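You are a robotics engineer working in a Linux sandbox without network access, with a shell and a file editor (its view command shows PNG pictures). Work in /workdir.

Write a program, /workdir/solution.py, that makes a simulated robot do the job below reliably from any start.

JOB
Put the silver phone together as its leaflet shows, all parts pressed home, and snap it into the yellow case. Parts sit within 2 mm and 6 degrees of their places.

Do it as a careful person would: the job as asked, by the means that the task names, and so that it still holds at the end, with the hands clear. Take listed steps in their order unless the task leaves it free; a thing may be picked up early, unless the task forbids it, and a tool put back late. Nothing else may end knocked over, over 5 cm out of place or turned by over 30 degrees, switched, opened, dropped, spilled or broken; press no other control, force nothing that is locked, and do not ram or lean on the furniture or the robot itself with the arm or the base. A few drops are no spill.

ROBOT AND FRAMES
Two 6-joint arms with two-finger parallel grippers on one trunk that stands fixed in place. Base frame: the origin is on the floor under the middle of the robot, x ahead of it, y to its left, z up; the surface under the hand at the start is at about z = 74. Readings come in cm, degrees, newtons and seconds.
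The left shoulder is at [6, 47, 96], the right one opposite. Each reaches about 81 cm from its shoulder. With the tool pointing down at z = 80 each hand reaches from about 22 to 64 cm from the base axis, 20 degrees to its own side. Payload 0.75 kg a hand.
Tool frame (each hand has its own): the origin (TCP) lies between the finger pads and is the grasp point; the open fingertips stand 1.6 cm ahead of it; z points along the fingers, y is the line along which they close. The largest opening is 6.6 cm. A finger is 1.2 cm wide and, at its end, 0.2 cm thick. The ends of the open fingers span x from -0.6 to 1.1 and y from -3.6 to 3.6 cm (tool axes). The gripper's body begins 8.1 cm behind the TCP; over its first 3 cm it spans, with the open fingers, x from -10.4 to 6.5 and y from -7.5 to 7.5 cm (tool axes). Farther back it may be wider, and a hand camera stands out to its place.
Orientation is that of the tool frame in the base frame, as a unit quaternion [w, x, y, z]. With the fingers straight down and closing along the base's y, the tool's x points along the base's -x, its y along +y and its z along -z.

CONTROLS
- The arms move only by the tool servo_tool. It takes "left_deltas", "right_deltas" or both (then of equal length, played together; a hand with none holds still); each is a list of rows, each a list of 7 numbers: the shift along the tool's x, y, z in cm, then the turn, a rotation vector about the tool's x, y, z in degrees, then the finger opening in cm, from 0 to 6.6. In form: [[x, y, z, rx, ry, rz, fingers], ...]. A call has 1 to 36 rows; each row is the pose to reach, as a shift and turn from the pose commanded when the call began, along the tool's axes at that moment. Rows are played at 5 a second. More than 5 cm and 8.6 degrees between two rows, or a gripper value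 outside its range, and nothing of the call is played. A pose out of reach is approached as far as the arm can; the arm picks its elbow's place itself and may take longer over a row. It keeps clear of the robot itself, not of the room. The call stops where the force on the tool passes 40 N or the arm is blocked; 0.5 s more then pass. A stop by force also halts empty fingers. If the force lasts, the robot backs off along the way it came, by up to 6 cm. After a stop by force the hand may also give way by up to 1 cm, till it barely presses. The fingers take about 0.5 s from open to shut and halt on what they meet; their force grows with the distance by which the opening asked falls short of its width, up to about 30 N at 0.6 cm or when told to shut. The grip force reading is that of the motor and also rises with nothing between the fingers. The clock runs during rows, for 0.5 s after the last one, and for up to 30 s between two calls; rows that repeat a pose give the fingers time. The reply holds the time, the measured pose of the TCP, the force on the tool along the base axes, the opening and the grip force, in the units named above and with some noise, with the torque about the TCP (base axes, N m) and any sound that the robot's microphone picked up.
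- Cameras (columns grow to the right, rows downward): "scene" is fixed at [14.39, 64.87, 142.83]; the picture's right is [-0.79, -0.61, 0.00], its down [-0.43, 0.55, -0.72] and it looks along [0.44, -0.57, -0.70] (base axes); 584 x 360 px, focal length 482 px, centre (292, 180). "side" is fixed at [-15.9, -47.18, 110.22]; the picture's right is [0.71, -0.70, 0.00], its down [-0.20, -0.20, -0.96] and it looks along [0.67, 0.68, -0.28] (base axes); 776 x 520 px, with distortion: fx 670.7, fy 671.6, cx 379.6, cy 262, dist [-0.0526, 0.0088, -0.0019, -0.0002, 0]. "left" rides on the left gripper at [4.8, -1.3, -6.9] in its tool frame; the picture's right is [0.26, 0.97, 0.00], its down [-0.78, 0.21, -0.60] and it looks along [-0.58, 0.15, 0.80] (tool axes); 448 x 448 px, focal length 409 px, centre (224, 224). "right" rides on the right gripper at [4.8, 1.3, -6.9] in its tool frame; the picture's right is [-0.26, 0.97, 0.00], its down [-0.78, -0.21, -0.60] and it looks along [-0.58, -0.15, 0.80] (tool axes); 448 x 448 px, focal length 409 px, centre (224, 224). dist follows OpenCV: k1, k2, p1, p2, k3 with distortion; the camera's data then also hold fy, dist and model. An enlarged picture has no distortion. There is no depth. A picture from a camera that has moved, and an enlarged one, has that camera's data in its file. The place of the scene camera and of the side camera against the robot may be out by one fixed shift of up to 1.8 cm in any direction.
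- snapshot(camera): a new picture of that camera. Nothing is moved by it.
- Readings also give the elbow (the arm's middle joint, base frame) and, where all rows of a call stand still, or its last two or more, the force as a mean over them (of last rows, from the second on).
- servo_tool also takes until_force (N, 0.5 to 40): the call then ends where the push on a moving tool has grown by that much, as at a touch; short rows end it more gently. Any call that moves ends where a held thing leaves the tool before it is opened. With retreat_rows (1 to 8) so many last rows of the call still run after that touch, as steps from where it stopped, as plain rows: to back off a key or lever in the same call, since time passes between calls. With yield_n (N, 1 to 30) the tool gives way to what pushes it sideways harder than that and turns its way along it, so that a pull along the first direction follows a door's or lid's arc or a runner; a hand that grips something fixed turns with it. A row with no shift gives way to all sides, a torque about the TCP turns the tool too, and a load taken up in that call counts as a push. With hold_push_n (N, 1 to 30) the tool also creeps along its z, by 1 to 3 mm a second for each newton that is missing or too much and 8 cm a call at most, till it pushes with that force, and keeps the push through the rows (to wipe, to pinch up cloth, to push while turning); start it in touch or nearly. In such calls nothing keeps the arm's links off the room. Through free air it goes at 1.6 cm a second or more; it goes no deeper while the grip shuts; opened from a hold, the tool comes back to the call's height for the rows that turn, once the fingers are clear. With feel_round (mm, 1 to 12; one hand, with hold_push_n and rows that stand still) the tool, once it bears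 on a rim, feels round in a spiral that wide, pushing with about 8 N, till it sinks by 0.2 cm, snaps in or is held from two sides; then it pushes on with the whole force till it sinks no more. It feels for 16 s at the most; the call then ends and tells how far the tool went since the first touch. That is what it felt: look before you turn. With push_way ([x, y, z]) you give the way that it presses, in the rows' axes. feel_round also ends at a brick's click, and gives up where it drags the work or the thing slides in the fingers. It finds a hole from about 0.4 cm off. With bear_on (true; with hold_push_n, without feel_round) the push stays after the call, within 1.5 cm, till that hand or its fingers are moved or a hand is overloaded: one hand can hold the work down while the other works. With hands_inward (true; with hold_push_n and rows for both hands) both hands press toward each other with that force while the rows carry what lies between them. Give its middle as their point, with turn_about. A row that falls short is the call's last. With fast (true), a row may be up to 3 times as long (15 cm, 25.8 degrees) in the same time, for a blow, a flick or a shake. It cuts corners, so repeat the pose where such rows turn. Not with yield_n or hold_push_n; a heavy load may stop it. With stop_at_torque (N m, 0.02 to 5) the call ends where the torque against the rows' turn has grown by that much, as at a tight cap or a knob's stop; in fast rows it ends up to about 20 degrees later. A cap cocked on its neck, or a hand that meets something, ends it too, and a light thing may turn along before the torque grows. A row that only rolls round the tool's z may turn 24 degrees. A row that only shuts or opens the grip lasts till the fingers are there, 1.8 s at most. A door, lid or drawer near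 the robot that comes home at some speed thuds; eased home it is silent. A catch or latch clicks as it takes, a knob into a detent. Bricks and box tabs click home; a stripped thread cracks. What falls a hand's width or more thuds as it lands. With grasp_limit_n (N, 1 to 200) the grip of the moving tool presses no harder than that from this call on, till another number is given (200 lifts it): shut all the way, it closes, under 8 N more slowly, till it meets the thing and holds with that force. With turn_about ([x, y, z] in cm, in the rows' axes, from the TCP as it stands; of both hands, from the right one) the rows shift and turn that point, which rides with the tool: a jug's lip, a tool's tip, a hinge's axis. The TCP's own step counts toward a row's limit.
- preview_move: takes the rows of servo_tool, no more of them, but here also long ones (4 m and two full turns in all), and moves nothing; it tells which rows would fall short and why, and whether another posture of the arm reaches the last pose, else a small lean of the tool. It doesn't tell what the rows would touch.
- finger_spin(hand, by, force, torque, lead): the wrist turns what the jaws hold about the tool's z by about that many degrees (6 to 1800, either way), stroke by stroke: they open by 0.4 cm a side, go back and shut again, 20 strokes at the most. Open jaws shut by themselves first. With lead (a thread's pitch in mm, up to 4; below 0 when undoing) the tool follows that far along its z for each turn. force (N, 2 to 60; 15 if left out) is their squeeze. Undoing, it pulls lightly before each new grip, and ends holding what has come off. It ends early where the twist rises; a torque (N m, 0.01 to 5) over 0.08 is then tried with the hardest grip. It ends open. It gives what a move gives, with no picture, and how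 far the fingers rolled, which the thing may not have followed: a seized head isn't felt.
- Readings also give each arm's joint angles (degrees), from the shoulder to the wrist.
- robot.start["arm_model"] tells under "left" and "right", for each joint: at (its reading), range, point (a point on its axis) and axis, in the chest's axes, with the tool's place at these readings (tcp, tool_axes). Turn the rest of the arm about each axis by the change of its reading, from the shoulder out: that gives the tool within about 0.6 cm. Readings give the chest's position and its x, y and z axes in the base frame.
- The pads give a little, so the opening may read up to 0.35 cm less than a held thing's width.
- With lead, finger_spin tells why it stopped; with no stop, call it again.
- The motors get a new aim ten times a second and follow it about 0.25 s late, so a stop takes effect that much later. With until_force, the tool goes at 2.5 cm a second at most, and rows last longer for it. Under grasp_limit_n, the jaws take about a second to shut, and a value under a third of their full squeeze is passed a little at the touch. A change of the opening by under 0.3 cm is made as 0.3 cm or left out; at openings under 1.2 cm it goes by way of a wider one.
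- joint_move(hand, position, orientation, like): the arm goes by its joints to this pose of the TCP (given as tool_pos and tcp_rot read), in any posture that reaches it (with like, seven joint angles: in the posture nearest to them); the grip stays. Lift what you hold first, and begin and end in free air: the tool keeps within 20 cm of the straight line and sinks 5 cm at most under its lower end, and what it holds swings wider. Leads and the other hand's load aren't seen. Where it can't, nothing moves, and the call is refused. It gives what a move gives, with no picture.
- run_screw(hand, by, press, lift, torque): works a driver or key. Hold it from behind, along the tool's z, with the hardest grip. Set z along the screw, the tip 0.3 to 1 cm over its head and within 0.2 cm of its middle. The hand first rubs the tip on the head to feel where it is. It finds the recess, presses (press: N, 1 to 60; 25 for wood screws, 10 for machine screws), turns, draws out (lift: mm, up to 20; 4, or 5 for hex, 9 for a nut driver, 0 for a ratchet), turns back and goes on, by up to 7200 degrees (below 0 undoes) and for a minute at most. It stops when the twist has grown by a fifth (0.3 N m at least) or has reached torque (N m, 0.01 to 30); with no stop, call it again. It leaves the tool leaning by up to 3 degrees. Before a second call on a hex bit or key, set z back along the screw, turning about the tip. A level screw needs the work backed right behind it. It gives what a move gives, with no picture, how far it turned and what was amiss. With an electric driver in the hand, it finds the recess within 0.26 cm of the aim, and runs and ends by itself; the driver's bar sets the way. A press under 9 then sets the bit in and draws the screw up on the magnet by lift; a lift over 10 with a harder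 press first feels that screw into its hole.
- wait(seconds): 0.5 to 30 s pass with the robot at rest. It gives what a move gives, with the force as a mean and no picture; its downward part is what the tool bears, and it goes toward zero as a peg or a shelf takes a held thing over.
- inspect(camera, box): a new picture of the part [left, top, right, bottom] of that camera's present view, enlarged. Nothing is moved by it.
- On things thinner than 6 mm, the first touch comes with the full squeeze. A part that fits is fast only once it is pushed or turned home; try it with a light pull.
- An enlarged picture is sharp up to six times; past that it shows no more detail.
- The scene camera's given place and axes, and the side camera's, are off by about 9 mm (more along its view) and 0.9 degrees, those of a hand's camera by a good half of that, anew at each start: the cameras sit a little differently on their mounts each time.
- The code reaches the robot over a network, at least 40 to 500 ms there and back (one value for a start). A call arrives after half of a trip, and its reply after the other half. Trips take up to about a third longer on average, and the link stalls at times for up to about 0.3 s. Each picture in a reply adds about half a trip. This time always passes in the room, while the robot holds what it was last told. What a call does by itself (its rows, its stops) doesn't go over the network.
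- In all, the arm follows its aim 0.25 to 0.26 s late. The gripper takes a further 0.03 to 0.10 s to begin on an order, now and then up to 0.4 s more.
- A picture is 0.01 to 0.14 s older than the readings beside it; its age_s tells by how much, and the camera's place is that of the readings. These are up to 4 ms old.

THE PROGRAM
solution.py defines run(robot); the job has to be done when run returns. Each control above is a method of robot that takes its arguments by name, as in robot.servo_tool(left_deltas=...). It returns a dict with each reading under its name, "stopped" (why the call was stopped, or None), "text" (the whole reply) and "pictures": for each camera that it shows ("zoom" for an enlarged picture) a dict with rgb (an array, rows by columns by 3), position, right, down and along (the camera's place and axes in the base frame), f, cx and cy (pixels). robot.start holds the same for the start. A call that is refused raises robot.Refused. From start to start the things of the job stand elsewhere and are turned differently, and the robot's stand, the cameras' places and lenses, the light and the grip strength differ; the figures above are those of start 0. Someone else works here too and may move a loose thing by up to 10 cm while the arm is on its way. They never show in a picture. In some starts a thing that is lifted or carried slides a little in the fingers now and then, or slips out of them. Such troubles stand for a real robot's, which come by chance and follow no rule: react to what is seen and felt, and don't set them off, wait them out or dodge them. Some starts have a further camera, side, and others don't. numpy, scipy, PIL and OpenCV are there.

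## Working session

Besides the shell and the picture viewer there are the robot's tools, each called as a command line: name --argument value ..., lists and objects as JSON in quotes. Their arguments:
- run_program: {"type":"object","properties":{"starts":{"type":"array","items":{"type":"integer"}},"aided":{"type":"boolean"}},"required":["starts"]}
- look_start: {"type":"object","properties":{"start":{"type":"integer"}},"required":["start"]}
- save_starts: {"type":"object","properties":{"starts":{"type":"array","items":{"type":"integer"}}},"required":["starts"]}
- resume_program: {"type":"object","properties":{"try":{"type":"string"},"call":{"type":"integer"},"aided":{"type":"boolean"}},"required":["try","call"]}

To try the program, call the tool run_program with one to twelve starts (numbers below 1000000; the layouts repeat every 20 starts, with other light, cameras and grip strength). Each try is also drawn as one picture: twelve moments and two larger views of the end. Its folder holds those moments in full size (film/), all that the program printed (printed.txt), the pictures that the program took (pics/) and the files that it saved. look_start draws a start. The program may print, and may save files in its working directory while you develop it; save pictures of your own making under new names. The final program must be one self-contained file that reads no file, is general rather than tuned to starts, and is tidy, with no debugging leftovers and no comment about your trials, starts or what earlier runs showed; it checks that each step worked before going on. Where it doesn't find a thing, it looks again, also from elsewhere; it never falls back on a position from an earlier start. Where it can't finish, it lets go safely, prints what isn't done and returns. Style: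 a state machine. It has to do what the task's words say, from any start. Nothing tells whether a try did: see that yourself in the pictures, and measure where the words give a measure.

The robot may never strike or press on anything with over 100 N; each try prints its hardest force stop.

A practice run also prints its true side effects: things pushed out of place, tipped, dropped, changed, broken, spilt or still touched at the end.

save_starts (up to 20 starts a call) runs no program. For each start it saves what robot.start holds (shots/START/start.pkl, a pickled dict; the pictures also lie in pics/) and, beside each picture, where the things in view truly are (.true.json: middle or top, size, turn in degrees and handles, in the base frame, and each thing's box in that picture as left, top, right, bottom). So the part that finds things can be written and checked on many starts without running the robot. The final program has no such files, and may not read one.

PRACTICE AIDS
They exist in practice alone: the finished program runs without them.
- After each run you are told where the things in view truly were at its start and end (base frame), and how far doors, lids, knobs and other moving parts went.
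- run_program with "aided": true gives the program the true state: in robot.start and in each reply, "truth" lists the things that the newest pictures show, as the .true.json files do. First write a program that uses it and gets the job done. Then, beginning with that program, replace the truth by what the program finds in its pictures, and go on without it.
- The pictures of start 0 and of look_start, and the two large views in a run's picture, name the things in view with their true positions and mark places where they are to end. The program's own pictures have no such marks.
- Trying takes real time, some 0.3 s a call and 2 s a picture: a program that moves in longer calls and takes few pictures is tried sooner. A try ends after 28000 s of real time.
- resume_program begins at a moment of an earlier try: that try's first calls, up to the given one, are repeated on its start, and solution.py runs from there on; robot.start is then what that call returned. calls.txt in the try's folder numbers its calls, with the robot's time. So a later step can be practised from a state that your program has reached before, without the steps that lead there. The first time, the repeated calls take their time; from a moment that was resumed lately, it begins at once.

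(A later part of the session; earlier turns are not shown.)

```bash
cd /workdir && wc -l src/*.py && cat src/j_job.py
```

```text
   70 src/a_geom.py
  269 src/b_vision.py
   61 src/c_fingers.py
  187 src/d_things.py
  242 src/e_arm.py
   61 src/f_map.py
   45 src/g_find.py
  307 src/h_bench.py
  174 src/i_plan.py
  296 src/j_job.py
 1712 total


# ---------------------------------------------------------------- the job, as a state machine

SETBACKS = 12       # that are borne in one step
PRESSINGS = 3       # before a thing that won't go home is taken out again
SLIDES = 2          # before a thing that lies askew in its seat is lifted out
PUSHES = (13, 20, 26)       # newtons with which a part is pressed, one after the other until it snaps in


class Job:
    """Each state is a method that does its share of the work and gives the next state."""

    def __init__(self, robot):
        self.robot, self.bench = robot, Bench(robot)
        self.planner = Planner(self.bench)
        self.steps = [*self.bench.parts, self.bench.frame]      # the things that have yet to go into their seats
        self.plan, self.origin = None, None
        self.arm = self.bench.arms[0]
        self.setbacks, self.fumbles, self.pressings, self.slides, self.seat_brought = 0, 0, 0, 0, False
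        self.pressed, self.flush = False, False     # whether the thing has been pressed as it lies, and how far that went
        self.seat, self.lie = None, None    # the present step's seat as last seen; the thing's pose in it, until it is touched

    def run(self, state=None):
        state = state or self.survey
        while state:
            try:
                state = state()
            except (Trouble, self.robot.Refused) as trouble:
                print("Setback:", trouble)
                self.setbacks += 1
                state = self.back_off if self.setbacks < SETBACKS + 3 else None

    def survey(self):
        self.bench.survey()
        return self.choose

    def choose(self):
        """Decides what is moved next: the thing whose turn it is, or one that is in its way or out of reach."""
        if not self.steps:
            return self.finish
        if self.setbacks >= SETBACKS:
            return self.give_up
        bench, planner, thing = self.bench, self.planner, self.steps[0]
        for item in bench.loose:
            needed = item in (thing, thing.base)
            if item.lost and (needed or item.T is not None) or needed and item.half_seen and not bench.lying_on(item):
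                bench.seek(item)
        if self.lie is None and thing in bench.lying_on(thing.base):
            return self.check
        in_the_way = bench.lying_on(thing.base, thing) + bench.lying_on(thing)
        if in_the_way:
            self.plan = planner.set_aside(in_the_way[0])
        else:
            self.plan = (thing is bench.parts[0] and not self.seat_brought and planner.bring_seat(self.steps, False)
                         or planner.transfer(thing, 12, reach=STEADY + 1)
                         or not self.seat_brought and planner.bring_seat(self.steps, True)
                         or planner.transfer(thing, 35, reach=STEADY + 1)
                         or planner.transfer(thing, 35) or planner.bring_thing(thing))
        if self.plan is None:
            thing.lost, thing.base.lost, self.lie = True, True, None
            raise Trouble("there is no way to move the " + thing.name)
        self.arm = self.plan.arm
        return self.size_up if self.plan.site is None and thing.wide and self.lie is None else self.grasp

    def size_up(self):
        """Measures a seat that the thing will hide from the camera, with the hand as it will be held there."""
        thing, planned = self.plan.thing, self.plan.goal
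        self.bench.hover(self.arm, planned @ self.plan.grasp.hand, 3, OPEN)
        self.seat = self.bench.measure(self.arm, thing.base, 2) @ thing.seat
        return self.grasp if norm(between(planned, self.seat)[:2]) < 1 else self.choose

    def grasp(self):
        bench, arm, thing, grasp = self.bench, self.arm, self.plan.thing, self.plan.grasp
        lie, self.lie = self.lie if thing is self.steps[0] else None, None
        mark, offset = (thing, np.eye(4)) if lie is None or thing.wide else (thing.base, thing.seat @ lie)      # what the camera goes by
        planned, play = thing.T, (grasp.opening - grasp.width) / 2
        bench.hover(arm, planned @ grasp.hand, 3, max(grasp.opening, 4.5))
        T = bench.measure(arm, mark, 2) @ offset
        if norm(between(planned, T) * (1, 1, 2, 0.15, 0.15, 0.1)) > 1.2 or bench.lying_on(thing):
            self.setbacks += 0.5
            return self.choose
        over = lambda height: raised(T @ grasp.hand, height)
        arm.glide(over(thing.size[2] + 0.7), grasp.opening, 1.2)
        T = bench.measure(arm, mark, 0.6, height=0.12 if mark.level else 0.25) @ offset
        if play > 0.3:
            arm.ease(over(thing.size[2] + 0.7), play / 2, 0.6, turn=2)
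            arm.glide(over(0.05), stride=0.5)
        else:
            arm.glide(over(grasp.bite + 0.4), stride=0.5)
            arm.ease(over(grasp.bite + 0.25), 0.05, 0.1)
        for _ in range(3):
            arm.ease(over(0), min(0.12, play / 2), 0.05, turn=2, tries=12)
            T = bench.follow(arm, mark, T @ inv(offset)) @ offset
            miss = arm.hand[:3, 3] - over(0)[:3, 3]
            beside = norm(miss[:2]) < 0.2 and -0.1 < miss[2] < 0.065
            if beside or miss[2] > 0.25:
                break
        self.planner.shunned.append(over(0))
        if not beside:
            raise Trouble("the fingers can't get beside the " + thing.name)
        arm.load, arm.held = thing, pose((0, between(over(0), arm.hand)[1], 0)) @ inv(arm.hand) @ T
        if lie is not None and self.plan.site is None and self.slides < SLIDES and self.one_edge_in(lie):
            return self.slide(T @ inv(lie), lie)
        self.origin, self.fumbles = T, 0
        arm.jaws(min(grasp.opening, grasp.width + 0.4))
        arm.jaws(0, grasp_limit_n=thing.squeeze)
        if not self.holding():
            raise Trouble("the fingers missed the " + thing.name)
        arm.glide(over(1.5), stride=0.8)
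        bench.rise(arm)
        self.look_at_load(0.25)
        self.planner.shunned.pop()
        return self.lower

    @staticmethod
    def one_edge_in(lie):
        return norm(lie[:2, 3]) < 0.5 and lie[2, 3] < 0.22 and abs(yaw_of(lie)) < 6 and tilt_of(lie) < 16

    def slide(self, seat, lie):
        """Pinches a thing that has one edge in its seat, and slides it downhill against the far wall, so that it drops in."""
        arm, thing = self.arm, self.arm.load
        self.slides += 1
        downhill = np.clip(lie[:2, 2] * thing.size[:2] / (RIB - FLOOR) - lie[:2, 3] / 0.1, -1, 1)
        goal = seat @ flat(*0.08 * downhill, 0, -yaw_of(lie)) @ pose((0, 0, lie[2, 3]), lie[:3, :3])
        arm.jaws(0, grasp_limit_n=4)
        arm.ease(goal @ inv(arm.held), 0.04, 0.06, arm.held[:3, 3], tries=10)
        self.let_go(goal)
        return self.check

    def holding(self):
        return self.arm.load is not None and -0.45 < self.arm.opening - self.plan.grasp.width < 0.45 and self.arm.opening > 0.05

    def look_at_load(self, half, picture=None):
        """Measures how the thing sits between the fingers, for it may have slid."""
        arm, thing = self.arm, self.arm.load
        if not self.holding():
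            raise Trouble("the " + thing.name + " has slipped out")
        picture = picture or arm.look(carry(arm.hand @ arm.held, thing.corners(0.5)))
        spread = (half, half, half / 2, 3, 3, 3)
        found = refine(picture, thing.shape, inv(arm.mount) @ arm.held, spread, half)
        if found.score < 0.8:
            plane = camera_of(picture) @ inv(arm.mount) @ arm.held
            found = max([found, *hunt(picture, thing, plane, 1.2, 4, (-0.3, 0, 0.2), (0.3, 0.3, 0.3, 9, 9, 3))], key=lambda f: f.merit)
        if found.score < 0.55:
            raise Trouble("the " + thing.name + " can't be made out between the fingers")
        arm.held = arm.mount @ found.T

    def lower(self):
        """Brings the thing just over its seat or site, and lets it go there."""
        bench, arm, plan, thing = self.bench, self.arm, self.plan, self.plan.thing
        seating = plan.site is None
        if seating and thing.base.lost:
            bench.seek(thing.base)
        goal = plan.goal
        over = lambda height: raised(goal, height) @ inv(arm.held)
        if seating:
            goal = self.seat = self.peek_at_seat(over(0))
        bench.hover(arm, over(0))
        self.look_at_load(0.15)
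        height = self.planner.release_height(thing, over(0), plan.grasp.width, thing.drop if seating else 0.0) + 0.06
        arm.glide(over(height + 1.0), stride=1.2)
        arm.glide(over(height + 0.1), stride=0.5)
        across, turn = (0.055 if thing.snaps else 0.04, np.clip(2.5 / thing.size.max(), 0.25, 1.2)) if seating else (0.5, 5)
        for _ in range(4):
            if seating:
                picture = arm.look(carry(goal, thing.corners(1.5)))
                self.look_at_load(0.1, picture)
                if not thing.wide:
                    goal = bench.follow(arm, thing.base, goal @ inv(thing.seat), picture) @ thing.seat
            if arm.ease(over(height), across, 0.08, arm.held[:3, 3], turn) < (0.13 if seating else 1):
                break
            if arm.hand[2, 3] > over(height + 0.15)[2, 3]:
                raise Trouble("something is in the way of the " + thing.name)
        else:
            raise Trouble("the " + thing.name + " won't come to rest over its seat")
        self.let_go(raised(goal, 0.15 * seating), not seating)
        self.pressings = self.slides = 0
        if seating:
            return self.check
        bench.rise(arm)
        arm.jaws(OPEN)
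        self.seat_brought = thing is self.steps[0].base
        bench.measure(arm, thing, 1.5)
        return self.choose

    def peek_at_seat(self, hand):
        """Looks past the load at its seat. Under a wide one, the earlier and fuller view counts if the seat hasn't moved."""
        bench, arm, thing = self.bench, self.arm, self.plan.thing
        bench.travel(arm, bench.vantage(arm, bench.above(hand), thing.base))
        seat = bench.measure(arm, thing.base, 2, arm.look(), height=0.14) @ thing.seat
        return self.seat if thing.wide and norm(between(self.seat, seat) * (1, 1, 0, 0, 0, 0.15)) < 0.3 else seat

    def let_go(self, T, level=False):
        arm, thing = self.arm, self.arm.load
        arm.jaws(max(arm.opening + LET_GO, 1.2))
        arm.load, self.pressed = None, False
        self.bench.map.place(thing, T, FLAT if level else ADRIFT)
        thing.level = level
        arm.glide(raised(arm.hand, 1.5), stride=0.8)

    def check(self):
        """Looks how the thing lies in or by its seat, from two sides if that is in doubt."""
        bench, thing = self.bench, self.steps[0]
        self.arm, hand = self.planner.poke(thing.T @ pose((0, 0, thing.size[2])), self.arm)
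        bench.hover(self.arm, hand, 2.5, OPEN)
        self.seat, found = bench.measure_in_seat(self.arm, thing)
        self.lie = found.T
        if any(arm.snapped for arm in bench.arms) and norm(self.lie[:2, 3]) < 0.4:
            return self.next_step
        if not self.pressed and self.pressable():
            return self.press
        if not thing.wide:
            bench.hover(self.arm, self.planner.other_side(self.arm, hand), 2.5)
            self.seat, second = bench.measure_in_seat(self.arm, thing)
            self.lie = fuse(found, second)
            thing.T = thing.base.T @ thing.seat @ self.lie
        seated = self.pressed and self.pressable() and norm(self.lie[:2, 3]) < 0.15 and (self.flush if thing.wide else self.lie[2, 3] < 0.06)
        if seated and thing.snaps and self.pressings < PRESSINGS:
            return self.press
        if seated:
            return self.next_step
        print("Not yet in its seat:", thing.name)
        self.setbacks += 0.5
        return self.choose

    def pressable(self):
        return norm(self.lie[:2, 3]) < 0.35 and self.lie[2, 3] < 0.6 and tilt_of(self.lie) < 18 and abs(yaw_of(self.lie)) < 6

    def press(self):
        """Presses the thing home, harder and harder if it is one that snaps in."""
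        thing = self.steps[0]
        self.pressings += 1
        self.pressed, self.flush, self.lie = True, True, None
        for along in (0, -4, 4) if thing.wide and self.pressings > 1 else (0,):
            arm, hand = self.planner.poke(self.seat @ pose((along, 0, thing.size[2])), self.arm)
            self.arm = arm
            self.bench.hover(arm, hand, 2.5, 0)
            arm.glide(raised(hand, 1.3), stride=1.2)
            arm.glide(raised(hand, 0.45), stride=0.5)
            arm.ease(raised(hand, 0.35), 0.1, 0.25, turn=5)
            for force in PUSHES if thing.snaps else PUSHES[:1]:
                low = arm.bear_down([(hand, share * (force + self.pressings)) for share in np.linspace(0, 1, 6)])
                if arm.snapped:
                    break
            self.flush &= low < hand[2, 3] + 0.11
            arm.glide(raised(hand, 2), stride=1)
            if arm.snapped:
                break
        thing.T = raised(thing.base.T @ thing.seat, 0.03)
        return self.check

    def next_step(self):
        thing = self.steps.pop(0)
        thing.base.take_in(thing)
        self.bench.loose.remove(thing)
        self.setbacks, self.seat_brought, self.lie, self.planner.shunned = 0, False, None, []
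        for arm in self.bench.arms:
            arm.snapped = False
        print("Pressed home:", thing.name)
        return self.choose

    def back_off(self):
        """After a setback: gets the hand clear, and goes on with what it still holds or starts the move anew."""
        arm, thing, self.lie = self.arm, self.arm.load, None
        if self.bench.area is None:
            return self.survey
        if thing is not None and self.holding():
            self.bench.rise(arm)
            self.fumbles += 1
            if self.fumbles > 2:
                self.plan = replace(self.plan, site=self.origin)
            return self.lower if self.setbacks < SETBACKS else self.give_up
        if thing is not None:
            thing.T, thing.lost, arm.load, self.pressed = arm.hand @ arm.held, True, None, False
            arm.jaws(arm.opening + 0.6)
        self.bench.rise(arm)
        return self.choose

    def give_up(self):
        print("Not done:", ", ".join(thing.name for thing in self.steps))
        if self.arm.load is not None:
            self.bench.hover(self.arm, self.origin @ inv(self.arm.held), 3)
            self.arm.glide(raised(self.origin, 0.2) @ inv(self.arm.held), stride=1)
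            self.let_go(self.origin)
        return self.finish

    def finish(self):
        for arm in self.bench.arms:
            self.bench.park(arm)
        if not self.steps:
            print("The phone is put together and sits in its case.")


def run(robot):
    Job(robot).run()
```

```bash
cd /workdir; cat rs.sh; cat tr.py
```

```text
#!/bin/bash
# usage: rs.sh key=value ...   (run=, call=, until=, state=, setbacks=, clock=)
python3 - "$@" <<'P'
import sys,json
d={}
for a in sys.argv[1:]:
    k,v=a.split('=',1); d[k]=int(v) if v.isdigit() else v
json.dump(d,open('/workdir/cfg.json','w')); print(d)
P
cat > /workdir/solution.py <<'P'
import sys; sys.path.insert(0,'/workdir')
import tr
def run(robot): tr.go(robot)
P
from dev import *
import dev,os,traceback
CFG=json.load(open('/workdir/cfg.json')) if os.path.exists('/workdir/cfg.json') else {}
LOG=[]; IMS=[]; LAB=[]
def log(*a):
    s=' '.join(str(x) for x in a); open('log.txt','a').write(s+'\n')
class Counted:
    def __init__(s,robot,n=0):
        s.robot,s.n,s.start,s.Refused=robot,n,robot.start,robot.Refused; s.truth={t['name']:t for t in robot.start.get('truth',[])}; s.clock=robot.start['clock']; s.pics=0; s.when={}
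    def __getattr__(s,k):
        f=getattr(s.robot,k)
        def g(**kw):
            s.n+=1
            try: r=f(**kw)
            except s.Refused as e: log('  [%d] refused'%s.n,e); raise
            s.clock=r.get('clock',s.clock); s.pics+=k in('snapshot','inspect'); s.last=r
            for t in r.get('truth',[]): s.truth[t['name']]=t; s.when[t['name']]=s.n
            if r.get('stopped'): log('  [%d] stopped:'%s.n,r['stopped'])
            for l in r.get('text','').split('\n'):
                if l.startswith('heard'): log('  [%d]'%s.n,l)
            return r
        return g
NAMES={'frame':'silver phone frame','case':'yellow phone case','logic':'green logic board','shield':'steel shield lid','earpiece':'earpiece speaker','camera':'camera module','charger':'blue charging board','motor':'vibration motor','speaker':'square loudspeaker','battery':'slim red battery','screen':'black touch screen'}
J=[None]
def true(thing):
    r=J[0].robot; t=r.truth.get(NAMES.get(thing.key)) or next((v for k,v in r.truth.items() if thing.key in k),None)
    return t
def tstr(thing):
    t=true(thing)
    return '' if not t else f"true {t['centre'][:2]} z{t['foot_top_z']} yaw {t['yaw']} tilt {t.get('tilt')}"
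def pstr(T): return f"({T[0,3]:.2f},{T[1,3]:.2f},{T[2,3]:.2f}) yaw {yaw_of(T):.1f} tilt {tilt_of(T):.1f}"
def show(im,label): IMS.append(im); LAB.append(f'{J[0].robot.n} {label}')
_note=Bench.note
def note(self,picture,thing,found,*a,**k):
    old=thing.T; T=_note(self,picture,thing,found,*a,**k)
    log(f'  [{J[0].robot.n}] see {thing.key} s{found.score:.2f} v{found.seen:.2f}',pstr(T),'' if old is None else f'moved {between(old,T)}',tstr(thing))
    if len(found.found)==len(thing.shape.top): show(draw(picture,thing.shape,found.T,found.found,False,400),thing.key)
    else: show(draw(picture,thing.shape,found.T,None,False,400),thing.key)
    return T
Bench.note=note
_match=Bench.match
def match(self,picture,thing,*a,**k):
    try: return _match(self,picture,thing,*a,**k)
    except Lost:
        p,sh,f=max(RF[-3:],key=lambda r:r[2].merit); log('  measure failed',thing.key,round(f.score,2),round(f.seen,2),tstr(thing))
        show(draw(p,sh,f.T,f.found,False,400),'LOST '+thing.key); raise
Bench.match=match
def vec(T): return between(np.eye(4),T)
_fuse=dev.fuse
def fuse(a,b):
    T=_fuse(a,b); log('  FUSED',vec(a.T),vec(b.T),'=>',vec(T),tstr(J[0].steps[0])); return T
dev.fuse=fuse
_follow=Bench.follow
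def follow(self,arm,thing,T,*a,**k):
    RF.clear(); R=_follow(self,arm,thing,T,*a,**k); p,sh,f=RF[0]; show(draw(p,sh,f.T,f.found,False,400),'follow '+thing.key)
    log(f'  [{arm.robot.n}] follow {thing.key} s{f.score:.2f} v{f.seen:.2f}',between(T,R)); return R
Bench.follow=follow
_refine=dev.refine; RF=[]
def refine(picture,shape,*a,**k):
    f=_refine(picture,shape,*a,**k); RF.append((picture,shape,f)); del RF[:-12]; return f
dev.refine=refine
_lal=Job.look_at_load
def look_at_load(self,*a,**k):
    old=self.arm.held; RF.clear()
    try: return _lal(self,*a,**k)
    finally:
        if RF:
            p,sh,f=max(RF,key=lambda r:r[2].merit); show(draw(p,sh,f.T,f.found,False,400),'held')
            log(f'  [{self.robot.n}] held s{f.score:.2f} v{f.seen:.2f} moved',between(old,self.arm.held),'opening',self.arm.opening,pstr(self.arm.hand@self.arm.held),tstr(self.arm.load))
Job.look_at_load=look_at_load
_ease=Arm.ease; MISSED=set()
def ease(self,hand,across,upward,point=(0,0,0),*a,**k):
    job=J[0]; key=self.load and self.load.key
    if key in str(CFG.get('miss','')).split(',') and sys._getframe(1).f_code.co_name=='lower' and job.plan.site is None and key not in MISSED:
        rng=np.random.default_rng(int(abs(job.robot.start['left_tool_pos'][0])*1000)+len(key)*7+ord(key[0])+CFG.get('seed',0)); ang=rng.choice(8)*np.pi/4; d=rng.uniform(.12,.2)*np.array([np.cos(ang),np.sin(ang),0])
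        hand=pose(job.seat[:3,:3]@d)@hand; MISSED.add(key); log('  MISS on purpose',key,d)
    n=self.robot.n; m=lambda:np.r_[carry(hand,point)-carry(self.hand,point),between(self.hand,hand)[5]]; m0=m()
    r=_ease(self,hand,across,upward,point,*a,**k); log(f'  [{self.robot.n}] ease {self.robot.n-n} calls',m0,'->',m(),r); return r
Arm.ease=ease
_bear=Arm.bear_down
def bear_down(self,course):
    r=_bear(self,course); hand,force=course[-1]; log(f'  [{self.robot.n}] bear {force}',self.hand[:3,3]-hand[:3,3],'low %.2f'%(r-hand[2,3]),REC[-2]['force']); return r
Arm.bear_down=bear_down
_play=Arm.play; REC=[]
def play(self,aims,grip=None,**o):
    q0,t0,A=self.q,self.clock,self.solve(self.aim,self.q); aims=list(aims); Q=[]
    for T in aims: Q.append(self.solve(T,Q[-1] if Q else A))
    try: return _play(self,aims,grip,**o)
    finally:
        l=self.robot.last
        REC.append(dict(n=self.robot.n,side=self.side,t0=t0,t=self.clock,q0=q0,q=self.q,aim0=A,aims=np.array(Q),raw=np.array(l[self.side+'_joint angles'])[JOINTS],force=self.force,torque=np.array(l[self.side+'_torque']),load=self.load and self.load.key,who=sys._getframe(1).f_code.co_name,J=self.chain(self.q)[1],tool=self.tool))
Arm.play=play
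def attach(job,r):
    job.robot=r
    for a in job.bench.arms: a.robot=r
def flush(name):
    if IMS:
        sheet(IMS,name+'.jpg',min(4,len(IMS)),400,LAB); IMS.clear(); LAB.clear()
class Stop(Exception): pass
def traced(name):
    f=getattr(Job,name)
    def g(self):
        r=self.robot; attach(self,None)
        pickle.dump((self,name,r.truth),open(f'ck_{r.n}.pkl','wb')) if r.n!=getattr(r,'saved',-1) else None
        r.saved=r.n; attach(self,r)
        key=self.steps[0].key if self.steps else '-'
        if CFG.get('until')==f'{name} {key}' or CFG.get('until')==key or r.clock>CFG.get('clock',1e9) or self.setbacks>=CFG.get('setbacks',99): raise Stop
        log(f'[{r.n}] t={r.clock:.0f} {name.upper()} {key}'); t=time.process_time(); n=r.n
        try: return f(self)
        except (Trouble,r.Refused) as e: log('  TROUBLE',e); print(f'[{r.n}] {name} {key}:',end=' '); raise
        finally:
            flush(f's{n:04d}_{name}_{key}')
            if name=='check' and self.lie is not None: log('  LIE',key,vec(self.lie),'true tilt',(true(self.steps[0]) or {}).get('tilt'))
            if name=='choose' and self.plan:
                p=self.plan; log(f'  plan {p.thing.key} {p.arm.side} turn {yaw_of(p.grasp.hand@DOWN):.0f} at {p.grasp.hand[:3,3]} lean {p.grasp.lean} room {p.grasp.opening-p.grasp.width:.1f} bite {p.grasp.bite:.2f} cost {p.cost:.2f}','seat' if p.site is None else 'site '+pstr(p.site),f'cpu {time.process_time()-t:.1f}')
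    g.__name__=name; g.plain=f; setattr(Job,name,g)
for _n in CFG.get('states','survey choose size_up grasp lower check press next_step back_off give_up finish').split():
    if hasattr(Job,_n): traced(_n)
def go(robot):
    if CFG.get('run'):
        if CFG.get('calls'): CFG['run'],CFG['call']=[(a,int(b)) for a,b in (x.split(':') for x in CFG['calls'].split(',')) if os.path.basename(os.getcwd()).split('_')[1]==a.split('_')[1]][0]
        job,name,truth=pickle.load(open(f"/workdir/runs/{CFG['run']}/ck_{CFG['call']}.pkl",'rb')); r=Counted(robot,CFG['call']); r.truth={**truth,**r.truth}; attach(job,r)

        if os.path.exists('/workdir/patch.py'): exec(open('/workdir/patch.py').read(),{**globals(),'job':job})
        state=getattr(job,CFG.get("state") or name)
    else: r=Counted(robot); job=Job(r); state=None
    J[0]=job
    try: job.run(state)
    except Stop: print('stopped by cfg')
    except Exception: traceback.print_exc(); flush('crash')
    pickle.dump(REC,open('rec.pkl','wb'))
    print('calls',r.n,'pics',r.pics,'clock',round(r.clock))
```

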